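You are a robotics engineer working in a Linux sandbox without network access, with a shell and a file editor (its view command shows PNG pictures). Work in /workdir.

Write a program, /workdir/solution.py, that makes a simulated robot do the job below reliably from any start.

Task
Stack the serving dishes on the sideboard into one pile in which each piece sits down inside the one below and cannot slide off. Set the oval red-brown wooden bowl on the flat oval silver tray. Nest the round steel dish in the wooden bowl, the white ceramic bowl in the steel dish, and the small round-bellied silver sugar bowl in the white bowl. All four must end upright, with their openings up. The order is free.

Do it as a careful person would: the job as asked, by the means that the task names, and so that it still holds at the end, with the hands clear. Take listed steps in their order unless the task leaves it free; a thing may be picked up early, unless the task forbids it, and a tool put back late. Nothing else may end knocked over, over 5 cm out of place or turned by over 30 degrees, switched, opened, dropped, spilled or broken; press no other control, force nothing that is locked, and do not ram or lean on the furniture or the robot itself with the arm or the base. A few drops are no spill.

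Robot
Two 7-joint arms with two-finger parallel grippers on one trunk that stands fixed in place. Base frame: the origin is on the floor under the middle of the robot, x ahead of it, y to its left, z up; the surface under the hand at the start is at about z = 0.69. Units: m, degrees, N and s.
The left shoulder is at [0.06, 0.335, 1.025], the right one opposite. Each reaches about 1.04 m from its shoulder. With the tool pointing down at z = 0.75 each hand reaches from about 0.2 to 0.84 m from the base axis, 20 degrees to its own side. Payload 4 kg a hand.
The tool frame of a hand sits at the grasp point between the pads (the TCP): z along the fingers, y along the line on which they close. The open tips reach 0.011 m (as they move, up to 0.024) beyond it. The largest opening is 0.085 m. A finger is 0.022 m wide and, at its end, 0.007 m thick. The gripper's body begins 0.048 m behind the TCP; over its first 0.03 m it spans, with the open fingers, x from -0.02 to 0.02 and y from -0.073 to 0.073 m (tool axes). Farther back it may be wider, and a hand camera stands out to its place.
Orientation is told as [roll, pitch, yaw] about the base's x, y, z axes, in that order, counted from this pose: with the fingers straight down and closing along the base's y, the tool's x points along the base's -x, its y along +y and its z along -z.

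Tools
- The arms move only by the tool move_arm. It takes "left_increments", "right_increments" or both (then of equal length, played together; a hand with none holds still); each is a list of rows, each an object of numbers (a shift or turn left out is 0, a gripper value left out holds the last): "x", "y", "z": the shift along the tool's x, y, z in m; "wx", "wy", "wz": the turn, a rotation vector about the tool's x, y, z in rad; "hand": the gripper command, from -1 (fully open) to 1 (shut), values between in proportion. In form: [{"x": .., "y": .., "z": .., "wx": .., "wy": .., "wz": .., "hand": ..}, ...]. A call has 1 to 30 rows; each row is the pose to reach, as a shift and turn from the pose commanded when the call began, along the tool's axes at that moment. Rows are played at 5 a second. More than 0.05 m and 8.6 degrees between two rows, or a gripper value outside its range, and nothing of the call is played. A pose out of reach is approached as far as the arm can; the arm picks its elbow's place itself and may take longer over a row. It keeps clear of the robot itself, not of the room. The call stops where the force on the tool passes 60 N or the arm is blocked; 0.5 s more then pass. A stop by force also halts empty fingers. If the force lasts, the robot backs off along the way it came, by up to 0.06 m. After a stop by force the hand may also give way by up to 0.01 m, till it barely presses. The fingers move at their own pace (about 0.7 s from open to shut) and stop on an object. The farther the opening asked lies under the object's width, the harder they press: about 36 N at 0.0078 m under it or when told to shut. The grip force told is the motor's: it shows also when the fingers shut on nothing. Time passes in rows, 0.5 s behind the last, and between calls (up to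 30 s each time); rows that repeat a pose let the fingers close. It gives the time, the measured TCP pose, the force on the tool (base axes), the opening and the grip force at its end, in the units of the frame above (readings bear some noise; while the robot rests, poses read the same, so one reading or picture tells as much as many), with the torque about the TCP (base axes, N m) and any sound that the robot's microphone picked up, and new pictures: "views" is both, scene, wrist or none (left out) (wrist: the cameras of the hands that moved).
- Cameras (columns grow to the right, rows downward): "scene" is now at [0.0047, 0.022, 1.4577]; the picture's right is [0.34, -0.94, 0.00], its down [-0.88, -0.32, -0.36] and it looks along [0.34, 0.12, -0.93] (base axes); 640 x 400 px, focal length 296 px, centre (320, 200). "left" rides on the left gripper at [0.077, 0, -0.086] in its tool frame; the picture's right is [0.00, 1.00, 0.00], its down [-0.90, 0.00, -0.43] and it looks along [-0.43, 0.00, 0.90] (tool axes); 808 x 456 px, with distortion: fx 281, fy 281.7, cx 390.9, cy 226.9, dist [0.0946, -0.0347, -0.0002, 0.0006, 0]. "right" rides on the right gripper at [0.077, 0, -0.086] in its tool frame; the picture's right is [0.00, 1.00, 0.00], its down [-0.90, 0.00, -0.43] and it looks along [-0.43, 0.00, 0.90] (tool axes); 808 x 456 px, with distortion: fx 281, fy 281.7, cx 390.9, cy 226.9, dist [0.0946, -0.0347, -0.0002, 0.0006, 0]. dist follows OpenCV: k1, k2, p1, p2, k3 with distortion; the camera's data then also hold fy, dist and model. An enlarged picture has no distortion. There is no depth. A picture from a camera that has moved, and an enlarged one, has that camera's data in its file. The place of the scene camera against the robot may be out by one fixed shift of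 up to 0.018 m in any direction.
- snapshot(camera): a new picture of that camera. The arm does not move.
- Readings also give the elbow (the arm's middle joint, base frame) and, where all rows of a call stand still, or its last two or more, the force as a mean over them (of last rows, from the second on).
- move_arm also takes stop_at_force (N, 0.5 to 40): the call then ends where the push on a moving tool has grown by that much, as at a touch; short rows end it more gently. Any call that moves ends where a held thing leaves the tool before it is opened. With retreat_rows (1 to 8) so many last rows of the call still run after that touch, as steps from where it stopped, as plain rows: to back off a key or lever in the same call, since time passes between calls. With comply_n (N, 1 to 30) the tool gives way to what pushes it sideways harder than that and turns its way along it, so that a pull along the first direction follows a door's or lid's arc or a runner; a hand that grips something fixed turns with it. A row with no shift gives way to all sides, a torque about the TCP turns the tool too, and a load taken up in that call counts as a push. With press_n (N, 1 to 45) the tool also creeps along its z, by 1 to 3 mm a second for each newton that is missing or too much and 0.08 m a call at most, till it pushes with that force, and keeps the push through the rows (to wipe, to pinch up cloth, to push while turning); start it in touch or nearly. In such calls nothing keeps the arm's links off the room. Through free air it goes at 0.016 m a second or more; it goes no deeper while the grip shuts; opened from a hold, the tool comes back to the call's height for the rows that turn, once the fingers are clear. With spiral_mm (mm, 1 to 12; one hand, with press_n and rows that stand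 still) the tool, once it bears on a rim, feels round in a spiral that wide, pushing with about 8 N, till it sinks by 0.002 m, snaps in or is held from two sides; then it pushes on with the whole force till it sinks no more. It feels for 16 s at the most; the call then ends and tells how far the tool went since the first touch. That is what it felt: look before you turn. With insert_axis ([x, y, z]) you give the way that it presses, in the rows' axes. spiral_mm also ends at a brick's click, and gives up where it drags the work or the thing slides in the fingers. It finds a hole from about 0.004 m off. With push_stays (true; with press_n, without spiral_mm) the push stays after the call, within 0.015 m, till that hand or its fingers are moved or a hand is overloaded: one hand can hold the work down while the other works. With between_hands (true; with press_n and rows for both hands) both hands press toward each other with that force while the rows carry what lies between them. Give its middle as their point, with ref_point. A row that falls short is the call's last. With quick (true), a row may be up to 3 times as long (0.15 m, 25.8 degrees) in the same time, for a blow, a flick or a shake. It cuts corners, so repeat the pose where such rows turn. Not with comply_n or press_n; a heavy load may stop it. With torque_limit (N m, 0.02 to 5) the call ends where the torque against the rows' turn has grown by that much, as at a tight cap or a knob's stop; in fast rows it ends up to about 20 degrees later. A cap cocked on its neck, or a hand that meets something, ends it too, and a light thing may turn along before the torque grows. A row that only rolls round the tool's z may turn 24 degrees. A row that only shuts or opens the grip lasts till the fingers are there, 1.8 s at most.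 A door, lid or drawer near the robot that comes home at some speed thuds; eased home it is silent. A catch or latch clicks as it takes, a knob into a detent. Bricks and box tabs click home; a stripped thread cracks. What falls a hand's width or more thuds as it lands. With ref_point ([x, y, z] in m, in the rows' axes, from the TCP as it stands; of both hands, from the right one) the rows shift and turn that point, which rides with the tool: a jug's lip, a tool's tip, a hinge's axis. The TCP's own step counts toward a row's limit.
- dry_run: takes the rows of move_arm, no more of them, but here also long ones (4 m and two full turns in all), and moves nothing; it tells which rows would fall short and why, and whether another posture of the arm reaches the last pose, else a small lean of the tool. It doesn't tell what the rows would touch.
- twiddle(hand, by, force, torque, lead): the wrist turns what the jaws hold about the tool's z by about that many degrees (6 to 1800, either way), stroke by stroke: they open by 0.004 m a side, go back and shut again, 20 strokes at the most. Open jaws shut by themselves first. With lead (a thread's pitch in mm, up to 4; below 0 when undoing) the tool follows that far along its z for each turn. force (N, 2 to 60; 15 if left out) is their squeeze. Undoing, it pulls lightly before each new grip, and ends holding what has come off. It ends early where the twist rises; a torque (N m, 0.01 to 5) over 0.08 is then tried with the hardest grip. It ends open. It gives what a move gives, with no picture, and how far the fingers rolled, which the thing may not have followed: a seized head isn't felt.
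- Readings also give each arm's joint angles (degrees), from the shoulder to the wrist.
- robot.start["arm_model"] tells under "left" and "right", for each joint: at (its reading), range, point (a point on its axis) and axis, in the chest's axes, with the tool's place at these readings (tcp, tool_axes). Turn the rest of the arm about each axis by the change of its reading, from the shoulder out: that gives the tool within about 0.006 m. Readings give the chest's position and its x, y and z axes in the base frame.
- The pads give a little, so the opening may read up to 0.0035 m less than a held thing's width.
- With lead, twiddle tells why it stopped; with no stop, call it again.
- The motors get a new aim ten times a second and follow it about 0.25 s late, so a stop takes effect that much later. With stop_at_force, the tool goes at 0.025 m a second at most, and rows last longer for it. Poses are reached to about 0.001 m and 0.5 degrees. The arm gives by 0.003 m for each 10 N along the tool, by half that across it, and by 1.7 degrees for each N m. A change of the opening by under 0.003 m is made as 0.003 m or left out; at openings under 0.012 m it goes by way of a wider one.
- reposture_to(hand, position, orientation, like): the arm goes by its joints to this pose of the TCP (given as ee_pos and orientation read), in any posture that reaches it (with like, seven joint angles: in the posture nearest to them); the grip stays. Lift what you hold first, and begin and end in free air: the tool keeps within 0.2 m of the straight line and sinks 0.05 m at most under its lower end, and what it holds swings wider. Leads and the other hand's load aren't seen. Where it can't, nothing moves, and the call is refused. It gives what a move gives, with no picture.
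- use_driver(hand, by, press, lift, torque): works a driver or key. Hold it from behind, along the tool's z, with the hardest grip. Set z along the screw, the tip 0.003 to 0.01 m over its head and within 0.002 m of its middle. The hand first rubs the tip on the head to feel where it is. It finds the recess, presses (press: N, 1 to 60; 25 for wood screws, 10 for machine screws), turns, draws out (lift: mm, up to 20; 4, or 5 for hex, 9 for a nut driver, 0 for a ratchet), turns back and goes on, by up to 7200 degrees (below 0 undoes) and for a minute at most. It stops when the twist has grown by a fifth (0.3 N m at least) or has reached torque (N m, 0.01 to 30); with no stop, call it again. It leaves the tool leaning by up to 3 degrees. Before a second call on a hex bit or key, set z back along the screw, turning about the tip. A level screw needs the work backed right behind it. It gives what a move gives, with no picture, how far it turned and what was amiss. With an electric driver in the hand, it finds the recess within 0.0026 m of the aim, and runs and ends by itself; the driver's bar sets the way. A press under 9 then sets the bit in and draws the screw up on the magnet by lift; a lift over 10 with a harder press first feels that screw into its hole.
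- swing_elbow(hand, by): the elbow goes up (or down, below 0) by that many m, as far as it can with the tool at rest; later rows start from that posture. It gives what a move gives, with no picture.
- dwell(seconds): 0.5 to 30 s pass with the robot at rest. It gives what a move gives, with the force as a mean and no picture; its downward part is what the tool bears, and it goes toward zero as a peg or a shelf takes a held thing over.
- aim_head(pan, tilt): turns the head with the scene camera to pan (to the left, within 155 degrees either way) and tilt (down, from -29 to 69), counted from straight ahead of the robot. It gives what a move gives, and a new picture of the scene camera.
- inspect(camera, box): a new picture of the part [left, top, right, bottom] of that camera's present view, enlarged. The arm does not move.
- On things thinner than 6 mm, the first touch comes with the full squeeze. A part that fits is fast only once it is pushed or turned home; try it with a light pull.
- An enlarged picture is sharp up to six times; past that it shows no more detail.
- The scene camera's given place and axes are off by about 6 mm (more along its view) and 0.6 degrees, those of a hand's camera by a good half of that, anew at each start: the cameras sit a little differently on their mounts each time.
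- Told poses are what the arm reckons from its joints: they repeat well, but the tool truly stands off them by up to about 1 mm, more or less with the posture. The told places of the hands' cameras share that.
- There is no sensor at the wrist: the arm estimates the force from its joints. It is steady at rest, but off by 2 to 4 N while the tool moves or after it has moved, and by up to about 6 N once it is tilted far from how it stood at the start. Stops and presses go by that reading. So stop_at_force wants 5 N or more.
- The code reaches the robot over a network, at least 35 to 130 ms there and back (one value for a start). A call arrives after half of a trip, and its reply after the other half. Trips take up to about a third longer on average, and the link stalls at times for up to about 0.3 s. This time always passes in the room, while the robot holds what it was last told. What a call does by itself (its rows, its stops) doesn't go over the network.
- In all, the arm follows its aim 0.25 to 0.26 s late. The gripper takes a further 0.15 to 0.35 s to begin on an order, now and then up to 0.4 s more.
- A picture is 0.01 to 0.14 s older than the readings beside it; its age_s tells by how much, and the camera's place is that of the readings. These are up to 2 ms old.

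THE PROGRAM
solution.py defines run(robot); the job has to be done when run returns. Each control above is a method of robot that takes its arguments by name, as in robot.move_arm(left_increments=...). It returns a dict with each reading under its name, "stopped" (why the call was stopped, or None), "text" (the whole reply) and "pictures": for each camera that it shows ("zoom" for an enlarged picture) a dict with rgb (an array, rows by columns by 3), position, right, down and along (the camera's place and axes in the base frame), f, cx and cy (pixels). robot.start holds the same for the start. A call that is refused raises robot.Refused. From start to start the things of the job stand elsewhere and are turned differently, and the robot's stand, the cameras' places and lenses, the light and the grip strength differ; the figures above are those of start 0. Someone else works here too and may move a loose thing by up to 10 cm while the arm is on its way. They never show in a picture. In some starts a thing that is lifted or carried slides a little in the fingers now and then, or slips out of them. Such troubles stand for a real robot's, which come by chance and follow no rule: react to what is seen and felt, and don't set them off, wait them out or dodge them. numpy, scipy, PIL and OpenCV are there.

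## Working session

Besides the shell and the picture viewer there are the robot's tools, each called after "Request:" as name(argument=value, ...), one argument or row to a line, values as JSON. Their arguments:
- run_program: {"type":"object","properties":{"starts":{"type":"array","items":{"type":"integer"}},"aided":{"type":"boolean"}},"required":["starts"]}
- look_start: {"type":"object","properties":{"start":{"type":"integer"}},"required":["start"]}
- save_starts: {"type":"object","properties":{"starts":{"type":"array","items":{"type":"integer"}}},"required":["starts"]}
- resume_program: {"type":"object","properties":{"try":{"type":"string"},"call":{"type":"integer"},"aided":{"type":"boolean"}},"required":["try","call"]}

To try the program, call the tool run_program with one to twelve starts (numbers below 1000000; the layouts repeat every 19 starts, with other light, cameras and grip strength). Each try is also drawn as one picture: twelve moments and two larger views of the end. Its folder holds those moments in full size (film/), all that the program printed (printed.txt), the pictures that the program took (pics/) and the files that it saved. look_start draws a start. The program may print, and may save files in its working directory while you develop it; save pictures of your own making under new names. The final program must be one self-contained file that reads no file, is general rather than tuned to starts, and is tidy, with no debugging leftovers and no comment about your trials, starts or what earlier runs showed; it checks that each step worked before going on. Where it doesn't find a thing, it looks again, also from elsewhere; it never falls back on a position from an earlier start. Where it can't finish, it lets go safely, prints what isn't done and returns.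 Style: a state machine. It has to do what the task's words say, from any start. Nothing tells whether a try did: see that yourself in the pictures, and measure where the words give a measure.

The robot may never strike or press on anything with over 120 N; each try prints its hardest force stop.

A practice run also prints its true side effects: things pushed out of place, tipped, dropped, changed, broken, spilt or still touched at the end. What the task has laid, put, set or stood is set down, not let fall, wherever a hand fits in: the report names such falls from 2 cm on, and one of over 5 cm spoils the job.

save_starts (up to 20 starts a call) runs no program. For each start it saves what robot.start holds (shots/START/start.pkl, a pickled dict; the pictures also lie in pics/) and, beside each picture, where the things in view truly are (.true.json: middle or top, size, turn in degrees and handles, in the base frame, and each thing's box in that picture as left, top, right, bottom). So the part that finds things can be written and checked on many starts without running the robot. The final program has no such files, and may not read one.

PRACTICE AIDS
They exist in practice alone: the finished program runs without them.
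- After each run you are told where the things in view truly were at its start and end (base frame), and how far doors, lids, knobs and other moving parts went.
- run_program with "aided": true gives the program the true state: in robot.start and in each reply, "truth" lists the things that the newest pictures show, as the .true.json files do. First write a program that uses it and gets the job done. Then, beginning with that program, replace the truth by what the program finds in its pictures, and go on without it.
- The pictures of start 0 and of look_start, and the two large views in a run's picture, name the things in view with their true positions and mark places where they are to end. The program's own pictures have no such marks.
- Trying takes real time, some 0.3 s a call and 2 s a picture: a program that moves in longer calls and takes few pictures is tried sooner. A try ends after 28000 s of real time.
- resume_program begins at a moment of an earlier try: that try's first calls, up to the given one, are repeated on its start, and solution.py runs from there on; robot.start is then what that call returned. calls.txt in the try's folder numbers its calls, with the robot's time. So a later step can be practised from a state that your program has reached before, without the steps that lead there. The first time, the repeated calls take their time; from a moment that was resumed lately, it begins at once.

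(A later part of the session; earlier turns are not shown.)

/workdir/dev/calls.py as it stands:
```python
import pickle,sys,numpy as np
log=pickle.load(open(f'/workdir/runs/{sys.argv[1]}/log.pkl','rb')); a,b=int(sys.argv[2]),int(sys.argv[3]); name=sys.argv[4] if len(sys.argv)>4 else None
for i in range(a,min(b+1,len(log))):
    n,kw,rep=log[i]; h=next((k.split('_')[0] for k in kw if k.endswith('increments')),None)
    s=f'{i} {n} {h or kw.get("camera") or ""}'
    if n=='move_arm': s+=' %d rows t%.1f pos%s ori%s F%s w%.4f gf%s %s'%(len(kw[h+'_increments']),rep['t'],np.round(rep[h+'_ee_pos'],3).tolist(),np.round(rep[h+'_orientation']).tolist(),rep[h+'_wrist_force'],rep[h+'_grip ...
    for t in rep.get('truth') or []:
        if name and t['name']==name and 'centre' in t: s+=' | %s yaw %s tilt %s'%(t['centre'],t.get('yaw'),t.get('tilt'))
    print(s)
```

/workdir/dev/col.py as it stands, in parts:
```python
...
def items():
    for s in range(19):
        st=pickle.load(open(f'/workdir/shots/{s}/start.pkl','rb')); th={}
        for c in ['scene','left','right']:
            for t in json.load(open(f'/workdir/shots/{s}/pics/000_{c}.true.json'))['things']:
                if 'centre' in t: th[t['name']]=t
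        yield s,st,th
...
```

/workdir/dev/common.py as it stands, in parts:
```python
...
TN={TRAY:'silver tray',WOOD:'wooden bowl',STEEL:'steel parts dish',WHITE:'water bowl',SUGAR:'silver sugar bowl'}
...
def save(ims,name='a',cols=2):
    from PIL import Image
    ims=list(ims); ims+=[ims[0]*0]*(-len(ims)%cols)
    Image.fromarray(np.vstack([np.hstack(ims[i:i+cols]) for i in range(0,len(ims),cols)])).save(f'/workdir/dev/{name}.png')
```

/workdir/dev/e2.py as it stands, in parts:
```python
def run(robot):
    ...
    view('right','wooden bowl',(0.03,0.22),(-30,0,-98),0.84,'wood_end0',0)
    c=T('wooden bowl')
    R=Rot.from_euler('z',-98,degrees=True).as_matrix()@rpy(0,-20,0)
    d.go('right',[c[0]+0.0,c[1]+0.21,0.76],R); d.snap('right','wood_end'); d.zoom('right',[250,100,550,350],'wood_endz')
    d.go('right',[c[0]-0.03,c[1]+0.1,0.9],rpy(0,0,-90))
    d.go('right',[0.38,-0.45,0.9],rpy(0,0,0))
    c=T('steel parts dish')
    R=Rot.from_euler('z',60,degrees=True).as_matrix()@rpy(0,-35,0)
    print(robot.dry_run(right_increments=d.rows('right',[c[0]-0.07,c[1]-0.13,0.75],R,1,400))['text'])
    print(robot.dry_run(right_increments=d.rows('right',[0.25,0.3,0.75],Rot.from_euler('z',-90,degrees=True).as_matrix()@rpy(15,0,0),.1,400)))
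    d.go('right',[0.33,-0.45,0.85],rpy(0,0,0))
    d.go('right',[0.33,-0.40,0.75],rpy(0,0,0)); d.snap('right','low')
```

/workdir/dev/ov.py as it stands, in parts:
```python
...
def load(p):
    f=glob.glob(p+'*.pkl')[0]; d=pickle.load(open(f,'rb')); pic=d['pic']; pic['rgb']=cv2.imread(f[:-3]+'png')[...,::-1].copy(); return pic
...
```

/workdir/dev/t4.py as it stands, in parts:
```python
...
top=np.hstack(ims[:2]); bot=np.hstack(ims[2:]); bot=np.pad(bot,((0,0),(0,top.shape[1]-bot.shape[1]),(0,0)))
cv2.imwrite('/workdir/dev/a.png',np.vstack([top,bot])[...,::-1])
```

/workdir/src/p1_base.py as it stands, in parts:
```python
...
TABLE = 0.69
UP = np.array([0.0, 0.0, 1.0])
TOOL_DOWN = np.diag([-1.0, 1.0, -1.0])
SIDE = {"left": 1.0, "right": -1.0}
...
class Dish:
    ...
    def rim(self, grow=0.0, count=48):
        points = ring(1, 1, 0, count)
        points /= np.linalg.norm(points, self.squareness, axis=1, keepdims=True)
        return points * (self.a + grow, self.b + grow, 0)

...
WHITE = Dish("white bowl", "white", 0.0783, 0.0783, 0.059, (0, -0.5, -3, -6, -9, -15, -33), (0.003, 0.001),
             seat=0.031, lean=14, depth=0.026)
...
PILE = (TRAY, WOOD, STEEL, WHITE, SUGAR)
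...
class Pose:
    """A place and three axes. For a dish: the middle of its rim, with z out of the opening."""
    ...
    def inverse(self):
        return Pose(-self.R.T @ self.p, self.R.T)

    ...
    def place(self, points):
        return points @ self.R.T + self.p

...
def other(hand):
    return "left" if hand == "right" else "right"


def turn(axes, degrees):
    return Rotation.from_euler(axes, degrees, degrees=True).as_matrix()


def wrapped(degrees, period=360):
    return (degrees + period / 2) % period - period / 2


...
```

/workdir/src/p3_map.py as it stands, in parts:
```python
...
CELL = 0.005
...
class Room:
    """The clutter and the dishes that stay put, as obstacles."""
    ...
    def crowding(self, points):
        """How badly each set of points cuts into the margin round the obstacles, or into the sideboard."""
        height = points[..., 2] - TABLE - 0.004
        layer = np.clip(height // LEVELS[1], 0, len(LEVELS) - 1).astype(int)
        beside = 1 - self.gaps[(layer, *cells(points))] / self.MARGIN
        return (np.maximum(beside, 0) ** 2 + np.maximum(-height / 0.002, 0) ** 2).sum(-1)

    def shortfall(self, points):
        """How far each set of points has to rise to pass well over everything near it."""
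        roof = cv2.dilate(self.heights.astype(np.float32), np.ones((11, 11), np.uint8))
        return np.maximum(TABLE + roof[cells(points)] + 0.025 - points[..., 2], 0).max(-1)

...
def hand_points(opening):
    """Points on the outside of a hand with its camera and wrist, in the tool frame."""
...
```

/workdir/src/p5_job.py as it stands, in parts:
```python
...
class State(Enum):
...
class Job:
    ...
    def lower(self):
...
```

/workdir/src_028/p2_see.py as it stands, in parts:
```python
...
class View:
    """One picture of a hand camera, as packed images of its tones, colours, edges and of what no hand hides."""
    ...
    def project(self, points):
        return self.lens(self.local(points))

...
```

View /workdir/runs/030_start69/film.png

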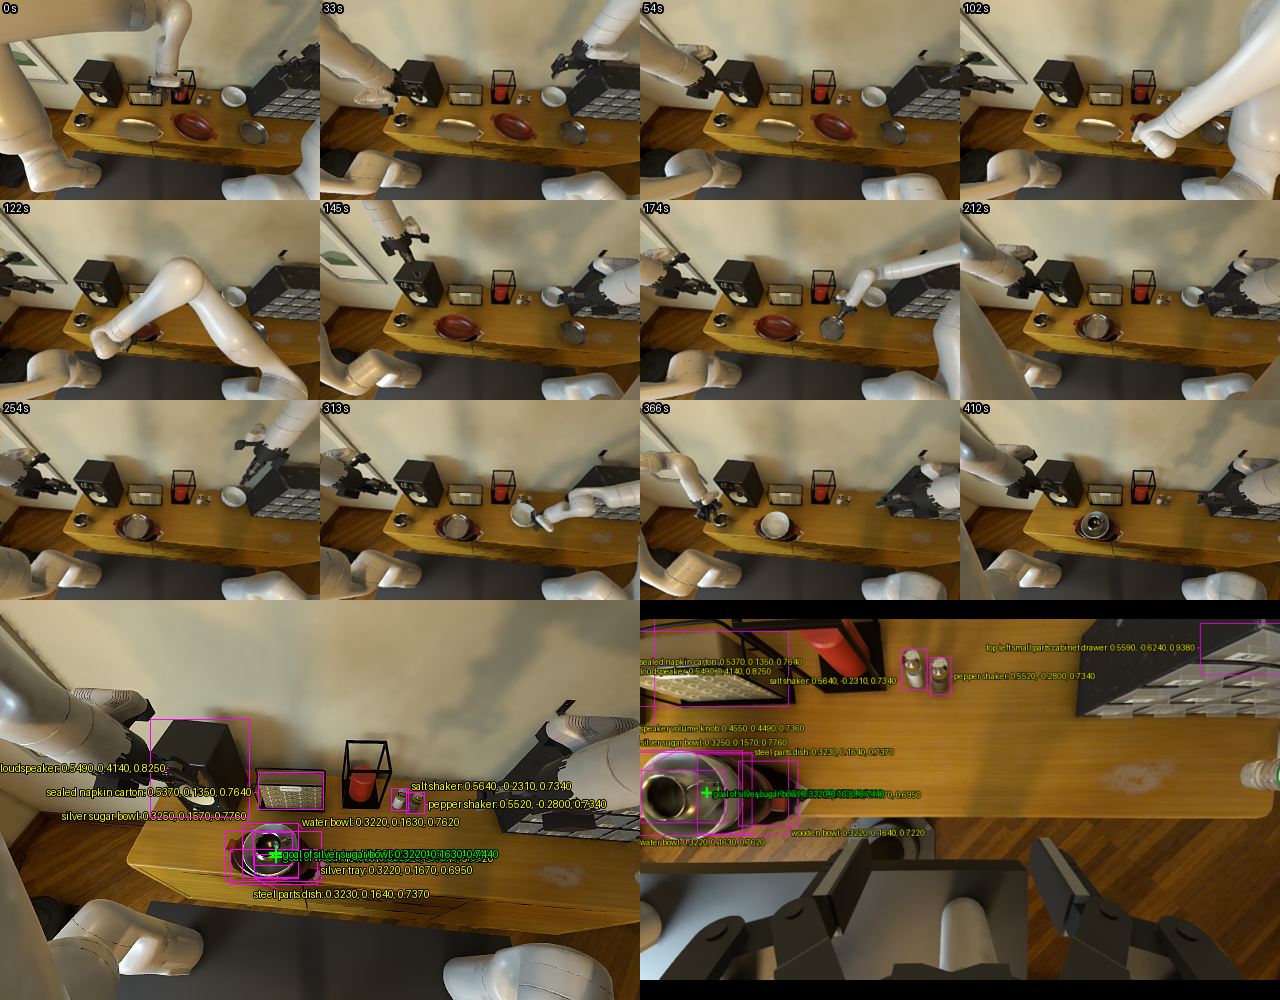

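```bash
cd /workdir && python3 dev/calls.py 030_start69 93 132 | cut -c1-220; python3 - <<'E'
import pickle
log=pickle.load(open('/workdir/runs/030_start69/log.pkl','rb'))
for i in (97,112):
    print(log[i][2]['text'][:1800]); print()
E
cat dev/common.py | head -80; ls dev
```

```text
93 move_arm left 4 rows t217.5 pos[0.31, 0.389, 1.07] ori[12.0, 18.0, 180.0] F[-1.1, -0.3, 2.4] w0.0853 gf0.0 
94 move_arm right 12 rows t220.8 pos[0.42, -0.3, 1.1] ori[-0.0, -0.0, -127.0] F[-1.3, -1.6, 0.7] w0.0848 gf0.1 
95 dry_run right
96 move_arm right 3 rows t223.0 pos[0.42, -0.3, 1.1] ori[-0.0, 0.0, -127.0] F[-1.4, -1.6, 0.7] w0.0360 gf0.0 
97 move_arm right 22 rows t227.4 pos[0.538, -0.516, 0.907] ori[14.0, -6.0, -61.0] F[-2.4, 0.3, 2.0] w0.0360 gf0.1 stopped in row 19 (right hand): the force on the tool passed
98 move_arm right 18 rows t231.8 pos[0.42, -0.303, 1.103] ori[-1.0, 0.0, -127.0] F[0.6, -1.4, 2.2] w0.0360 gf0.0 
99 move_arm right 12 rows t234.9 pos[0.31, -0.3, 1.09] ori[-0.0, 20.0, -180.0] F[2.2, -2.4, 0.7] w0.0360 gf0.1 
100 move_arm right 3 rows t236.8 pos[0.31, -0.3, 1.09] ori[-0.0, 20.0, -180.0] F[2.1, -2.2, 0.9] w0.0853 gf0.1 
101 move_arm left 11 rows t239.6 pos[0.42, 0.3, 1.1] ori[0.0, -0.0, 127.0] F[-0.4, -1.9, 3.0] w0.0853 gf0.1 
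102 reposture_to 
103 move_arm left 12 rows t244.3 pos[0.31, 0.3, 1.09] ori[0.0, 20.0, 180.0] F[0.2, -3.4, 2.3] w0.0853 gf0.0 
104 snapshot left
105 snapshot right
106 move_arm left 4 rows t248.5 pos[0.31, 0.39, 1.07] ori[12.0, 18.0, -180.0] F[-0.5, -3.0, 3.8] w0.0853 gf0.1 
107 move_arm right 12 rows t251.9 pos[0.421, -0.3, 1.1] ori[0.0, -0.0, -127.0] F[-0.6, -0.7, 1.0] w0.0853 gf0.1 
108 dry_run right
109 move_arm right 3 rows t253.9 pos[0.421, -0.301, 1.1] ori[0.0, -0.0, -127.0] F[-0.2, -0.4, 0.7] w0.0360 gf0.0 
110 move_arm right 26 rows t259.7 pos[0.607, -0.371, 0.805] ori[-14.0, 0.0, -0.0] F[-0.7, -0.1, 2.0] w0.0360 gf0.0 
111 snapshot right
112 move_arm right 16 rows t263.4 pos[0.608, -0.381, 0.766] ori[-14.0, -1.0, 0.0] F[-0.4, 0.4, 2.9] w0.0360 gf0.1 stopped in row 13 (right hand): the force on the tool change
113 move_arm right 9 rows t267.4 pos[0.607, -0.363, 0.842] ori[-14.0, -0.0, 0.0] F[0.3, 0.0, 0.0] w0.0360 gf0.0 
114 snapshot right
115 snapshot left
116 move_arm right 26 rows t273.7 pos[0.419, -0.3, 1.1] ori[0.0, -0.0, -127.0] F[1.8, -1.3, -0.3] w0.0360 gf0.0 
117 move_arm right 12 rows t276.9 pos[0.31, -0.3, 1.09] ori[-0.0, 20.0, 180.0] F[0.2, -1.1, 0.9] w0.0360 gf0.0 
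118 move_arm right 3 rows t278.9 pos[0.31, -0.3, 1.09] ori[-0.0, 20.0, 180.0] F[0.3, -1.4, 0.7] w0.0848 gf0.2 
119 move_arm left 11 rows t281.7 pos[0.42, 0.3, 1.1] ori[0.0, 0.0, 127.0] F[-2.1, -2.0, 3.3] w0.0853 gf0.0 
120 reposture_to 
121 move_arm left 12 rows t286.4 pos[0.31, 0.3, 1.09] ori[-0.0, 20.0, 180.0] F[-0.7, -0.9, 0.8] w0.0853 gf0.1 
122 snapshot left
123 snapshot right
124 move_arm left 4 rows t291.5 pos[0.31, 0.388, 1.069] ori[12.0, 18.0, -180.0] F[-2.4, -2.7, 0.6] w0.0853 gf0.1 
125 move_arm right 12 rows t294.7 pos[0.42, -0.3, 1.1] ori[0.0, 0.0, -127.0] F[-0.7, -1.0, 1.1] w0.0848 gf0.0 
126 dry_run right
127 move_arm right 3 rows t296.6 pos[0.42, -0.3, 1.1] ori[0.0, 0.0, -127.0] F[-0.5, -1.2, 1.0] w0.0364 gf0.0 
128 move_arm right 16 rows t300.5 pos[0.474, -0.501, 0.805] ori[14.0, 0.0, -60.0] F[-0.4, -1.5, 1.2] w0.0364 gf0.2 
129 snapshot right
130 move_arm right 16 rows t304.7 pos[0.488, -0.494, 0.746] ori[14.0, 0.0, -60.0] F[1.3, -1.7, 0.6] w0.0364 gf0.0 
131 snapshot right
132 move_arm right 3 rows t306.9 pos[0.489, -0.494, 0.746] ori[14.0, 0.0, -60.0] F[-1.1, -1.0, 0.9] w0.0052 gf43.0 
t: 227.4
left_ee_pos: [0.3098, 0.3887, 1.0702]
left_orientation: [12.3, 17.9, 179.9]
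left_wrist_force: [-0.4, 0.7, 3.4]
left_moment: [0.02, 0.09, -0.16]
left_grip_width: 0.0853
left_grip_force: 0.1
left_joint angles: [-76.2, -16.2, -26.1, 117.5, -29.4, 77.4, 59.5]
left_elbow: [0.0259, 0.2148, 1.4278]
right_ee_pos: [0.5379, -0.5163, 0.9074]
right_orientation: [13.5, -6.4, -60.6]
right_wrist_force: [-2.4, 0.3, 2.0]
right_moment: [-0.07, -0.29, 0.15]
right_grip_width: 0.036
right_grip_force: 0.1
right_joint angles: [-67.5, 52.9, -77.6, 98.7, 58.9, 60.8, 96.2]
right_elbow: [0.1771, -0.6409, 1.283]
right joints allow a turn about the tool's z of: [360.0, -90.0]
chest position: [-0.0001, 0.0001, 1.0248]
chest axes: [[1.0, 0.0, 0.0001], [0.0, 1.0, -0.0001], [-0.0001, 0.0001, 1.0]]
head pan, tilt: [5.2, 55.9]
stops so far: 1, the hardest at 72 N
stopped in row 19 (right hand): the force on the tool passed its limit at 72 N (the readings are from after the stop); the commanded pose is now the measured one

t: 263.4
left_ee_pos: [0.3097, 0.3895, 1.0701]
left_orientation: [11.9, 18.1, -180.0]
left_wrist_force: [-0.9, -2.2, 2.7]
left_moment: [0.27, -0.17, -0.05]
left_grip_width: 0.0853
left_grip_force: 0.0
left_joint angles: [-75.8, -16.4, -25.6, 117.7, -29.3, 77.0, 59.5]
left_elbow: [0.0239, 0.214, 1.4281]
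right_ee_pos: [0.6085, -0.3812, 0.7659]
right_orientation: [-14.5, -0.7, 0.1]
right_wrist_force: [-0.4, 0.4, 2.9]
right_moment: [0.11, 0.0, 0.01]
right_grip_width: 0.036
right_grip_force: 0.1
right_joint angles: [-28.0, 71.0, -66.3, 83.4, 77.5, 80.5, 130.1]
right_elbow: [0.4049, -0.5241, 1.167]
right joints allow a turn about the tool's z of: [360.0, -40.0]
chest position: [-0.0002, 0.0, 1.0248]
chest axes: [[1.0, 0.0, 0.0001], [0.0, 1.0, 0.0], [-0.0001, 0.0, 1.0]]
head pan, tilt: [5.2, 55.9]
stops so far: 1, the hardest at 72 N
stopped in row 13 (right hand): the force on the tool changed by as much as was asked; the commanded pose now lies on the row's line, as far along as the tool got

import sys,pickle,glob,time; sys.path.insert(0,'/workdir/dev')
exec(''.join(open(f).read() for f in sorted(glob.glob('/workdir/src/p*_*.py'))))
import ov
T=pickle.load(open('/workdir/dev/truth19.pkl','rb'))
TN={TRAY:'silver tray',WOOD:'wooden bowl',STEEL:'steel parts dish',WHITE:'water bowl',SUGAR:'silver sugar bowl'}
def true_pose(d,t):
    c=np.array(t['centre'],float); yaw=t['yaw']
    if d is SUGAR: c[:2]-=0.0105*np.array([np.cos(np.radians(yaw)),np.sin(np.radians(yaw))])
    c[2]+=d.height/2
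    return level(c,yaw)
def shots(run):
    """(call index, hand, picture, tool pose, opening, truth) for each hand picture of a run"""
    log=pickle.load(open(f'/workdir/runs/{run}/log.pkl','rb')); rd={}; out=[]
    for i,(name,kw,rep) in enumerate(log):
        rd.update(rep)
        for h,p in rep['pictures'].items():
            if h in SIDE and i:
                p=dict(p); p['rgb']=cv2.imdecode(np.frombuffer(p['rgb'],np.uint8),1)
                out.append((i,h,p,Pose(np.array(rd[h+'_ee_pos']),turn('xyz',rd[h+'_orientation'])@TOOL_DOWN),rd[h+'_grip_width'],{t['name']:t for t in rep.get('truth') or [] if 'centre' in t}))
    return out
def show(v,items=(),mask=True):
    im=np.clip(np.exp(unpacked(v.tones)*1.6+4.1)-12,0,255).astype(np.uint8)
    if mask:
        cs,_=cv2.findContours((v.clear<200).astype(np.uint8),cv2.RETR_LIST,cv2.CHAIN_APPROX_NONE); cv2.drawContours(im,cs,-1,(0,0,255),1)
    for d,pose,col in items:
        for p in v.project(pose.place(d.rim(0,60))): cv2.circle(im,(int(p[0]*16),int(p[1]*16)),12,col,-1,cv2.LINE_AA,4)
    return im
def sweep(run,n=5):
    S=shots(run); out=[]; M={}
    for h in ('right','left'):
        vs=[mkview(p,t,w) for i,hh,p,t,w,_ in S if hh==h][:n]; M[h]=m=mount_error(vs)
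        for v in vs: v.remount(m)
        out+=vs
    return out,M

def mkview(p,t,w): return View(p,[t.place(x) for x in finger_parts(w)])
def dview(s):
    p=dict(s['pic']); p['rgb']=cv2.imdecode(np.frombuffer(p['rgb'],np.uint8),1); h=s['hand']
    own,far=[s['tools'][k] for k in (h,other(h))]
    v=View(p,[Pose(*own[:2]).place(x) for x in finger_parts(own[2])]+[Pose(*far[:2]).place(hand_points(far[2]))])
    v.remount(s.get('mount',np.zeros(6))); v.rgb=p['rgb']; return v
def data(run): return {s['i']:s for s in pickle.load(open(f'/workdir/data/{run}.pkl','rb'))}
def save(ims,name='a',cols=2):
    from PIL import Image
    ims=list(ims); ims+=[ims[0]*0]*(-len(ims)%cols)
    Image.fromarray(np.vstack([np.hstack(ims[i:i+cols]) for i in range(0,len(ims),cols)])).save(f'/workdir/dev/{name}.png')
a.png
b.png
brief.py
build.sh
calls.py
carries.py
cmp.py
col.py
col2.py
common.py
crop.py
e1.py
e2.py
e3.py
e4.py
e5.py
ev1.py
ev10.py
ev10b.py
ev2.py
ev3.py
ev4.py
ev4b.py
ev5.py
ev6.py
ev6b.py
ev7.py
ev8.py
ev8b.py
ev9.py
fa.pkl
fault.py
fb.pkl
feat.py
feat2.py
fit1.py
fit2.pkl
fit2.py
fit3.py
fit4.py
fit5.py
fit6.py
fit7.py
fit8.py
hook.py
lib0.py
m0.png
m12.png
m18.png
m6.png
mem.py
mkdata.py
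mont.py
o1.txt
o2.txt
ov.py
replay.py
sum.py
t1.py
t10.py
t11.py
t12.py
t13.py
t14.py
t15.py
t2.py
t20.py
t21.py
t22.py
t23.py
t24.py
t25.py
t26.py
t3.py
t4.py
t5.py
t6.py
t7.py
t8.py
t9.py
tipped.pkl
tp.py
tr.py
truth19.pkl
```

```bash
cd /workdir && cat dev/replay.py; cat dev/t26.py | head -60; sed -n 1,12p runs/030_start69/calls.txt | cut -c1-200
```

```text
"""replay.py RUN [-v]: replays a run's replies through the present code and traces it against the truth."""
exec(open('/workdir/dev/common.py').read())
class Diverged(BaseException): pass
class Replay:
    class Refused(Exception): pass
    def __init__(s,run):
        s.log=pickle.load(open(f'/workdir/runs/{run}/log.pkl','rb')); s.i=0; s.truth={}; s.t=0; s.start=s.dec(s.log[0][2])
    def dec(s,rep):
        rep=dict(rep); rep['pictures']={c:{**p,'rgb':cv2.imdecode(np.frombuffer(p['rgb'],np.uint8),1)} for c,p in rep['pictures'].items()}
        s.t=rep.get('t',s.t)
        for t in rep.get('truth') or []:
            if 'centre' in t:
                o=s.truth.get(t['name']); s.truth[t['name']]=t
                if o and t['name'] not in s.busy and np.linalg.norm(np.subtract(o['centre'],t['centre']))>0.006: print('      ** moved',t['name'],o['centre'],'->',t['centre'],'yaw',o.get('yaw'),t.get('yaw'),'tilt',t.get('tilt'),'call',s.i)
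        if rep.get('stopped'): print('      !! call',s.i,rep['stopped'][:110])
        return rep
    busy=()
    def __getattr__(s,name):
        def g(**kw):
            s.i+=1
            while name!='dry_run' and s.i<len(s.log) and s.log[s.i][0]=='dry_run': s.i+=1
            if s.i>=len(s.log) or s.log[s.i][0]!=name or kw.get('camera')!=s.log[s.i][1].get('camera'): raise Diverged(f'{s.i} {name}')
            rep=s.dec(s.log[s.i][2])
            if name=='dry_run' and 'short' in rep['text']: print('      dry:',rep['text'][:150])
            return rep
        return g
def tpose(d,t):
    return true_pose(d,t)
def errtxt(d,s,R):
    t=R.truth.get(TN[d]); p=s.pose
    if not t: return '?'
    tp=true_pose(d,t); c=p.p-p.R[:,2]*d.height/2+UP*d.height/2; e=(c-tp.p)*1000
    return 'q%.2f/%.1f e[%.0f %.0f %.0f] t%.0f/%s'%(s.quality,s.seen,*e,p.tilt,t.get('tilt'))+(' y%.0f'%wrapped(p.yaw-tp.yaw,180) if d.oval else '')
def trace(run,level_=1,on=None):
    R=Replay(run); j=Job(R); out=[]; held=[]
    ref0=Rim.refine; set0=Job.settled; depth=[0]
    def ref(s,*a,**k):
        r=ref0(s,*a,**k)
        if not depth[0]: held.append((r.quality,'HELD '+errtxt(s.dish,r,R),s,r))
        return r
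    def sett(s,rim,start):
        depth[0]+=1; r=set0(s,rim,start); depth[0]-=1
        e=errtxt(rim.dish,r,R); t=R.truth.get(TN[rim.dish])
        if t and np.linalg.norm(r.pose.p-true_pose(rim.dish,t).p)>0.03:
            if r.quality>0.85: out.append('%s FALSE q%.2f/%.1f @%.2f,%.2f'%(rim.dish.name[:5],r.quality,r.seen,*r.pose.p[:2]))
        else: out.append(rim.dish.name[:5].replace('silve','tray')+' '+e)
        on and on('settled',R,j,rim,r)
        return r
    Rim.refine=ref; Job.settled=sett
    st=State.GET_READY
    try:
        while st is not State.END:
            i0=R.i; out.clear(); R.busy=(TN[j.errand.dish],) if j.errand and st.name in('GRIP','CARRY','LOWER','RELEASE') else ()
            nx=getattr(j,st.name.lower())()
            e=j.errand
            if held:
                b=max(held,key=lambda h:h[0]); out.insert(0,b[1]+' (%s)'%' '.join('%.2f'%h[0] for h in held)); on and on('held',R,j,b[2],b[3]); held.clear()
            if st.name=='CHOOSE' and e and nx.name=='REACH': out.append('%s %s->%s yaw %.0f->%.0f'%(e.hand,e.dish.name,e.base and e.base.name,sum(wrist_twist(e.hand,j.poses[e.dish]@e.held.inverse())),sum(wrist_twist(e.hand,e.target@e.held.inverse()))))
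            if st.name in('GRIP','LOWER'): out.append('w %.4f F %s'%(j.arms.opening(e.hand),j.arms.readings[e.hand+'_wrist_force']))
            if level_ and (out or level_>1): print('%3d %3.0fs %-7s'%(R.i,R.t,st.name),' | '.join(dict.fromkeys(out)))
            st=nx
    except Diverged as e: print('diverged at',e,st.name,' | '.join(out))
    finally: Rim.refine=ref0; Job.settled=set0
    return R,j
if __name__=='__main__':
    for r in sys.argv[1:]: print('==',r); trace(r)
from common import *
for k,tr in (T.items() if isinstance(T,dict) else enumerate(T)):
    tr=tr if isinstance(tr,dict) else {t['name']:t for t in tr}
    P={d:true_pose(d,tr[TN[d]]) for d in PILE}
    seat=level(P[TRAY].p,P[TRAY].yaw); zone=footprint(WOOD,P[WOOD])|footprint(WOOD,seat)|footprint(TRAY,P[TRAY])
    print(k,[round(float(distance_to(zone)[footprint(d,P[d])].min())*1000) for d in PILE[2:]],round(float(distance_to(footprint(STEEL,P[STEEL]))[footprint(WHITE,P[WHITE])].min())*1000),end=' | ')
1 3.3 s move_arm
2 7.8 s reposture_to
3 10.4 s move_arm
4 27.4 s reposture_to
5 29.8 s move_arm
6 30.1 s snapshot
7 33.3 s move_arm
8 33.4 s snapshot
9 36.2 s move_arm
10 36.3 s snapshot
11 38.6 s move_arm
12 38.7 s snapshot
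```

```bash
cd /workdir/dev && cat > rp.py <<'E'
"""Replays a run through the present code; calls on(job, state, replay) after every state."""
exec(open('/workdir/dev/common.py').read())
class Diverged(BaseException): pass
class Replay:
    class Refused(Exception): pass
    def __init__(s,run):
        s.log=pickle.load(open(f'/workdir/runs/{run}/log.pkl','rb')); s.i=0; s.start=s.dec(s.log[0][2])
    def dec(s,rep):
        rep=dict(rep); rep['pictures']={c:{**p,'rgb':cv2.imdecode(np.frombuffer(p['rgb'],np.uint8),1)} for c,p in rep['pictures'].items()}
        return rep
    def __getattr__(s,name):
        def g(**kw):
            s.i+=1
            while name!='dry_run' and s.i<len(s.log) and s.log[s.i][0]=='dry_run': s.i+=1
            if s.i>=len(s.log) or s.log[s.i][0]!=name or kw.get('camera')!=s.log[s.i][1].get('camera'): raise Diverged(f'{s.i} {name}')
            return s.dec(s.log[s.i][2])
        return g
def play(run,on,until=10**6):
    R=Replay(run); j=Job(R); st=State.GET_READY
    try:
        while st is not State.END and R.i<until:
            nx=getattr(j,st.name.lower())(); on(j,st,R); st=nx
    except Diverged as e: print('diverged',e)
    return j,R
E
cat > t30.py <<'E'
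exec(open('/workdir/dev/rp.py').read())
snaps={}
def on(j,st,R):
    if st.name=='CHOOSE':
        snaps[R.i]=dict(clutter=j.clutter.copy(),poses={TN[d]:(p.p,p.R) for d,p in j.poses.items()},front=j.front)
        print(R.i,st.name,j.errand.dish.name,j.errand.hand)
j,R=play('030_start69',on,95)
pickle.dump(snaps,open('/workdir/dev/s69.pkl','wb'))
E
time python3 t30.py
cat > t31.py <<'E'
exec(open('/workdir/dev/rp.py').read())
S=pickle.load(open('/workdir/dev/s69.pkl','rb')); s=S[max(S)]
poses={d:Pose(*s['poses'][TN[d]]) for d in PILE}
room=Room(s['clutter'],{d:p for d,p in poses.items() if d is not WHITE})
h=room.heights
im=cv2.applyColorMap((h/0.33*255).astype(np.uint8),cv2.COLORMAP_JET)[40:170,20:160]
im=cv2.resize(im,None,fx=6,fy=6,interpolation=cv2.INTER_NEAREST)
def px(p): return (int(((p[1]+1)/CELL-20+.5)*6),int((p[0]/CELL-40+.5)*6))
for p in poses[WHITE].place(WHITE.rim()): cv2.circle(im,px(p),2,(255,255,255),-1)
log=pickle.load(open('/workdir/runs/030_start69/log.pkl','rb')); rep=log[97][2]
tool=Pose(np.array(rep['right_ee_pos']),turn('xyz',rep['right_orientation'])@TOOL_DOWN)
t0=Pose(np.array(log[96][2]['right_ee_pos']),turn('xyz',log[96][2]['right_orientation'])@TOOL_DOWN)
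for k,r in enumerate(log[97][1]['right_increments']):
    t=t0@Pose(np.array([r['x'],r['y'],r['z']]),Rotation.from_rotvec([r['wx'],r['wy'],r['wz']]).as_matrix())
    pts=t.place(hand_points(0.036))
    print(k+1,t.p.round(3),'crowd %.2f'%room.crowding(pts),'short %.3f'%room.shortfall(pts))
    if k==17:
        for p in pts: cv2.circle(im,px(p),3,(0,0,0),-1); cv2.putText(im,'%.0f'%((p[2]-TABLE)*100),px(p),0,0.35,(255,255,255))
cv2.imwrite('/workdir/dev/a.png',cv2.flip(im,-1) if 0 else im)
E
python3 t31.py
```

```text
28 CHOOSE wooden bowl right
60 CHOOSE steel dish right
95 CHOOSE white bowl right
1 [ 0.421 -0.301  1.1  ] crowd 0.00 short 0.000
2 [ 0.424 -0.306  1.1  ] crowd 0.00 short 0.000
3 [ 0.428 -0.315  1.098] crowd 0.00 short 0.000
4 [ 0.434 -0.326  1.082] crowd 0.00 short 0.000
5 [ 0.442 -0.34   1.062] crowd 0.00 short 0.000
6 [ 0.45  -0.357  1.038] crowd 0.00 short 0.000
7 [ 0.461 -0.376  1.011] crowd 0.00 short 0.000
8 [ 0.472 -0.397  0.982] crowd 0.00 short 0.000
9 [ 0.483 -0.419  0.95 ] crowd 0.00 short 0.000
10 [ 0.496 -0.442  0.917] crowd 0.00 short 0.000
11 [ 0.508 -0.466  0.922] crowd 0.00 short 0.000
12 [ 0.516 -0.48   0.963] crowd 0.00 short 0.000
13 [ 0.523 -0.494  1.002] crowd 0.00 short 0.000
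14 [ 0.53  -0.508  0.986] crowd 0.00 short 0.017
15 [ 0.53  -0.508  0.947] crowd 0.00 short 0.055
16 [ 0.53  -0.508  0.912] crowd 0.04 short 0.090
17 [ 0.53  -0.508  0.881] crowd 0.04 short 0.122
18 [ 0.53  -0.508  0.854] crowd 0.04 short 0.148
19 [ 0.53  -0.508  0.833] crowd 0.59 short 0.169
20 [ 0.53  -0.508  0.818] crowd 0.59 short 0.184
21 [ 0.53  -0.508  0.808] crowd 0.59 short 0.194
22 [ 0.53  -0.508  0.805] crowd 0.59 short 0.197
real	0m39.266s
user	0m38.437s
sys	0m1.077s
```

View /workdir/dev/a.png

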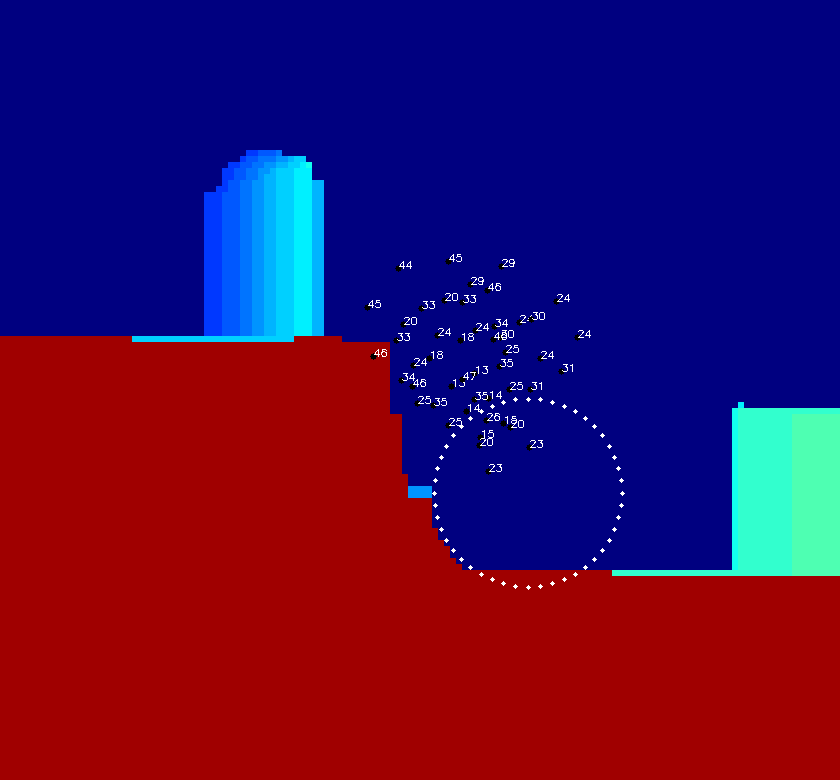

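```bash
cd /workdir/dev && cat > t32.py <<'E'
exec(open('/workdir/dev/common.py').read())
# find pictures in which the other hand's wrist is large and in view
cands=[]
for run in sorted(glob.glob('/workdir/runs/030_*'))+sorted(glob.glob('/workdir/runs/028_*')):
    log=pickle.load(open(run+'/log.pkl','rb')); rd={}
    for i,(n,kw,rep) in enumerate(log):
        rd.update(rep)
        for h,p in rep['pictures'].items():
            if h in SIDE and i:
                o=other(h); far=Pose(np.array(rd[o+'_ee_pos']),turn('xyz',rd[o+'_orientation'])@TOOL_DOWN)
                ax=np.array([p['right'],p['down'],p['along']]); loc=(far.place(np.array([[0,0,-0.06],[0,0,-0.2]]))-p['position'])@ax.T
                px=loc[:,:2]/loc[:,2:]
                if (loc[:,2]>0.1).all() and (abs(px[:,0])<1.1).all() and (px[:,1]>-0.7).all() and (px[:,1]<0.35).all():
                    e=far.inverse().place(np.array(p['position']))
                    cands.append((run.split('/')[-1],i,h,np.linalg.norm(loc[0]),np.degrees(np.arctan2(e[1],e[0])),e[2]))
for c in sorted(cands,key=lambda c:c[3])[:40]: print(c[:3],'d%.2f az%.0f z%.2f'%c[3:])
print(len(cands))
E
python3 t32.py
```

```text
('028_start62', 37, 'right') d0.48 az-15 z-0.40
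('028_start56', 43, 'left') d0.48 az39 z-0.34
('028_start58', 43, 'left') d0.49 az17 z-0.38
('030_start66', 50, 'left') d0.49 az49 z-0.30
('028_start60', 43, 'left') d0.49 az8 z-0.41
('030_start70', 43, 'left') d0.49 az6 z-0.41
6
```

```bash
cd /workdir/dev && cat > t33.py <<'E'
exec(open('/workdir/dev/common.py').read())
cands=[]
for run in sorted(glob.glob('/workdir/runs/030_*'))+sorted(glob.glob('/workdir/runs/028_*')):
    log=pickle.load(open(run+'/log.pkl','rb')); rd={}
    for i,(n,kw,rep) in enumerate(log):
        rd.update(rep)
        for h,p in rep['pictures'].items():
            if h in SIDE and i:
                o=other(h); far=Pose(np.array(rd[o+'_ee_pos']),turn('xyz',rd[o+'_orientation'])@TOOL_DOWN)
                ax=np.array([p['right'],p['down'],p['along']]); loc=(far.place(np.array([[0,0,-0.06],[0,0,-0.2]]))-p['position'])@ax.T
                px=loc[:,:2]/loc[:,2:]
                if (loc[:,2]>0.1).all() and (abs(px[:,0])<1.25).all() and (px[:,1]>-0.78).all() and (px[:,1]<0.5).all():
                    e=far.inverse().place(np.array(p['position']))
                    cands.append((run.split('/')[-1],i,h,np.linalg.norm(loc[0]),np.degrees(np.arctan2(e[1],e[0])),e[2],p,far,rd[o+'_grip_width']))
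print(len(cands))
ims=[]
for az in (-150,-100,-50,0,50,100,150):
    cs=[c for c in cands if abs(wrapped(c[4]-az))<25]
    if not cs: continue
    c=min(cs,key=lambda c:c[3]); print(c[:3],'d%.2f az%.0f z%.2f'%c[3:6])
    p=dict(c[6]); p['rgb']=cv2.imdecode(np.frombuffer(p['rgb'],np.uint8),1); v=View(p,[]); far=c[7]
    mid=v.project(far.place(np.array([[0,0,-0.13]])))[0]; k=3
    M=np.array([[k,0,225-k*mid[0]],[0,k,225-k*mid[1]]],float)
    im=cv2.warpAffine(np.clip(255*(p['rgb']/255.)**0.6,0,255).astype(np.uint8),M,(450,450),flags=cv2.INTER_CUBIC)
    for q in v.project(far.place(hand_points(c[8]))): cv2.circle(im,tuple(np.round(M@np.r_[q,1]).astype(int)),2,(255,0,0),-1)
    ims.append(im)
save(ims,'a',3)
E
python3 t33.py
```

```text
25
('028_start60', 145, 'right') d0.49 az-84 z-0.31
('028_start58', 49, 'left') d0.44 az16 z-0.34
('028_start63', 49, 'left') d0.44 az31 z-0.30
('028_start56', 138, 'right') d0.51 az90 z-0.48
```

View /workdir/dev/a.png

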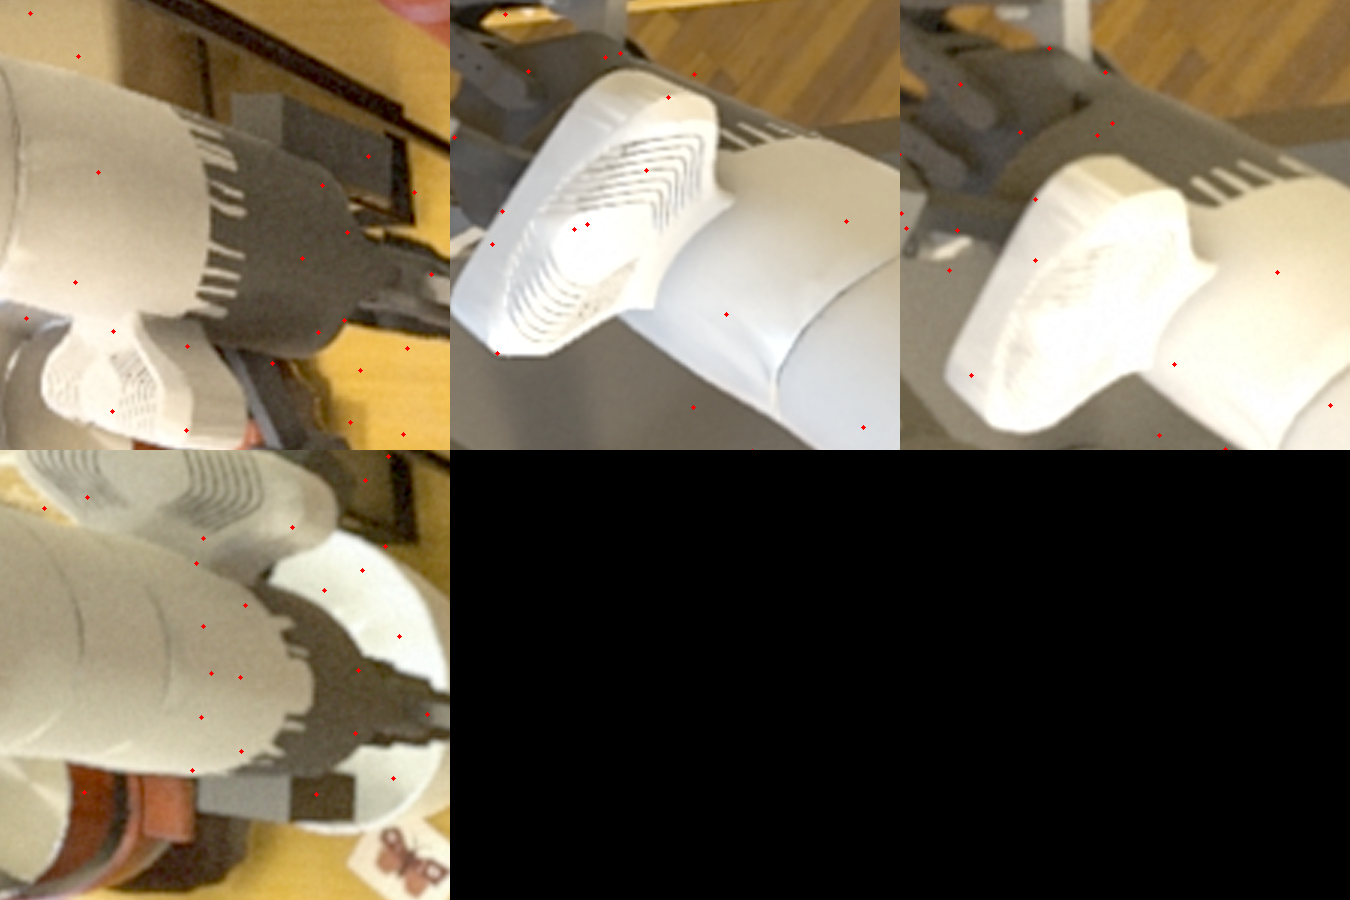

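```bash
cd /workdir/dev && cat > t34.py <<'E'
exec(open('/workdir/dev/common.py').read())
cands=[]
for run in sorted(glob.glob('/workdir/runs/0[123]*_*')):
    try: log=pickle.load(open(run+'/log.pkl','rb'))
    except Exception: continue
    if int(run.split('/')[-1][:3])<17: continue
    rd={}
    for i,(n,kw,rep) in enumerate(log):
        rd.update(rep)
        for h,p in rep['pictures'].items():
            if h in SIDE and i:
                o=other(h); far=Pose(np.array(rd[o+'_ee_pos']),turn('xyz',rd[o+'_orientation'])@TOOL_DOWN)
                ax=np.array([p['right'],p['down'],p['along']]); loc=(far.place(np.array([[-0.05,0,-0.04],[-0.05,0,-0.17]]))-p['position'])@ax.T
                px=loc[:,:2]/loc[:,2:]
                if (loc[:,2]>0.1).all() and (abs(px[:,0])<1.3).all() and (px[:,1]>-0.8).all() and (px[:,1]<0.5).all():
                    e=far.inverse().place(np.array(p['position']))
                    cands.append((run.split('/')[-1],i,h,np.linalg.norm(loc[0]),np.degrees(np.arctan2(e[1],e[0])),e[2],p,far,rd[o+'_grip_width']))
pickle.dump([(*c[:7],(c[7].p,c[7].R),c[8]) for c in cands],open('cands.pkl','wb'))
print(len(cands),np.histogram([c[4] for c in cands],np.arange(-180,181,30))[0])
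E
python3 t34.py
cat > t35.py <<'E'
exec(open('/workdir/dev/common.py').read())
cands=pickle.load(open('cands.pkl','rb'))
ims=[]
for az in (-90,90,-135,135,180):
    cs=[c for c in cands if abs(wrapped(c[4]-az))<20]
    if not cs: continue
    c=min(cs,key=lambda c:c[3]+abs(c[5]+0.1)); print(c[:3],'d%.2f az%.0f z%.2f'%c[3:6])
    p=dict(c[6]); p['rgb']=cv2.imdecode(np.frombuffer(p['rgb'],np.uint8),1); v=View(p,[]); far=Pose(*c[7])
    # rectify onto the plane through the tool's axis that faces the camera
    a=np.radians(az); u=np.array([-np.sin(a),np.cos(a),0])
    zz,uu=np.mgrid[-0.26:0.04:0.0005,-0.12:0.12:0.0005]
    pts=uu[...,None]*u+zz[...,None]*UP
    im=cv2.remap(np.clip(255*(p['rgb']/255.)**0.6,0,255).astype(np.uint8),v.project(far.place(pts)),None,cv2.INTER_CUBIC)
    for k in range(0,480,40): im[::4,k]=(255,0,0); cv2.putText(im,'%d'%(k/20-12),(k,12),0,0.4,(255,255,0))
    for k in range(0,600,40): im[k,::4]=(255,0,0); cv2.putText(im,'%d'%(k/20-26),(0,k+12),0,0.4,(255,255,0))
    cv2.putText(im,'az %d u=%s'%(az,u.round(1)[:2]),(200,590),0,0.5,(255,255,0))
    ims.append(im[:600,:480])
save(ims,'a',3)
E
python3 t35.py
```

```text
201 [ 3  3 34 38  0  9 54 44 10  4  1  1]
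('020_start44', 112, 'left') d0.47 az-95 z-0.16
('020_start41', 159, 'left') d0.47 az84 z-0.21
('030_start66', 41, 'left') d0.63 az-126 z-0.54
('020_start45', 311, 'left') d0.52 az124 z-0.28
('029_start47', 38, 'left') d0.61 az-179 z-0.43
```

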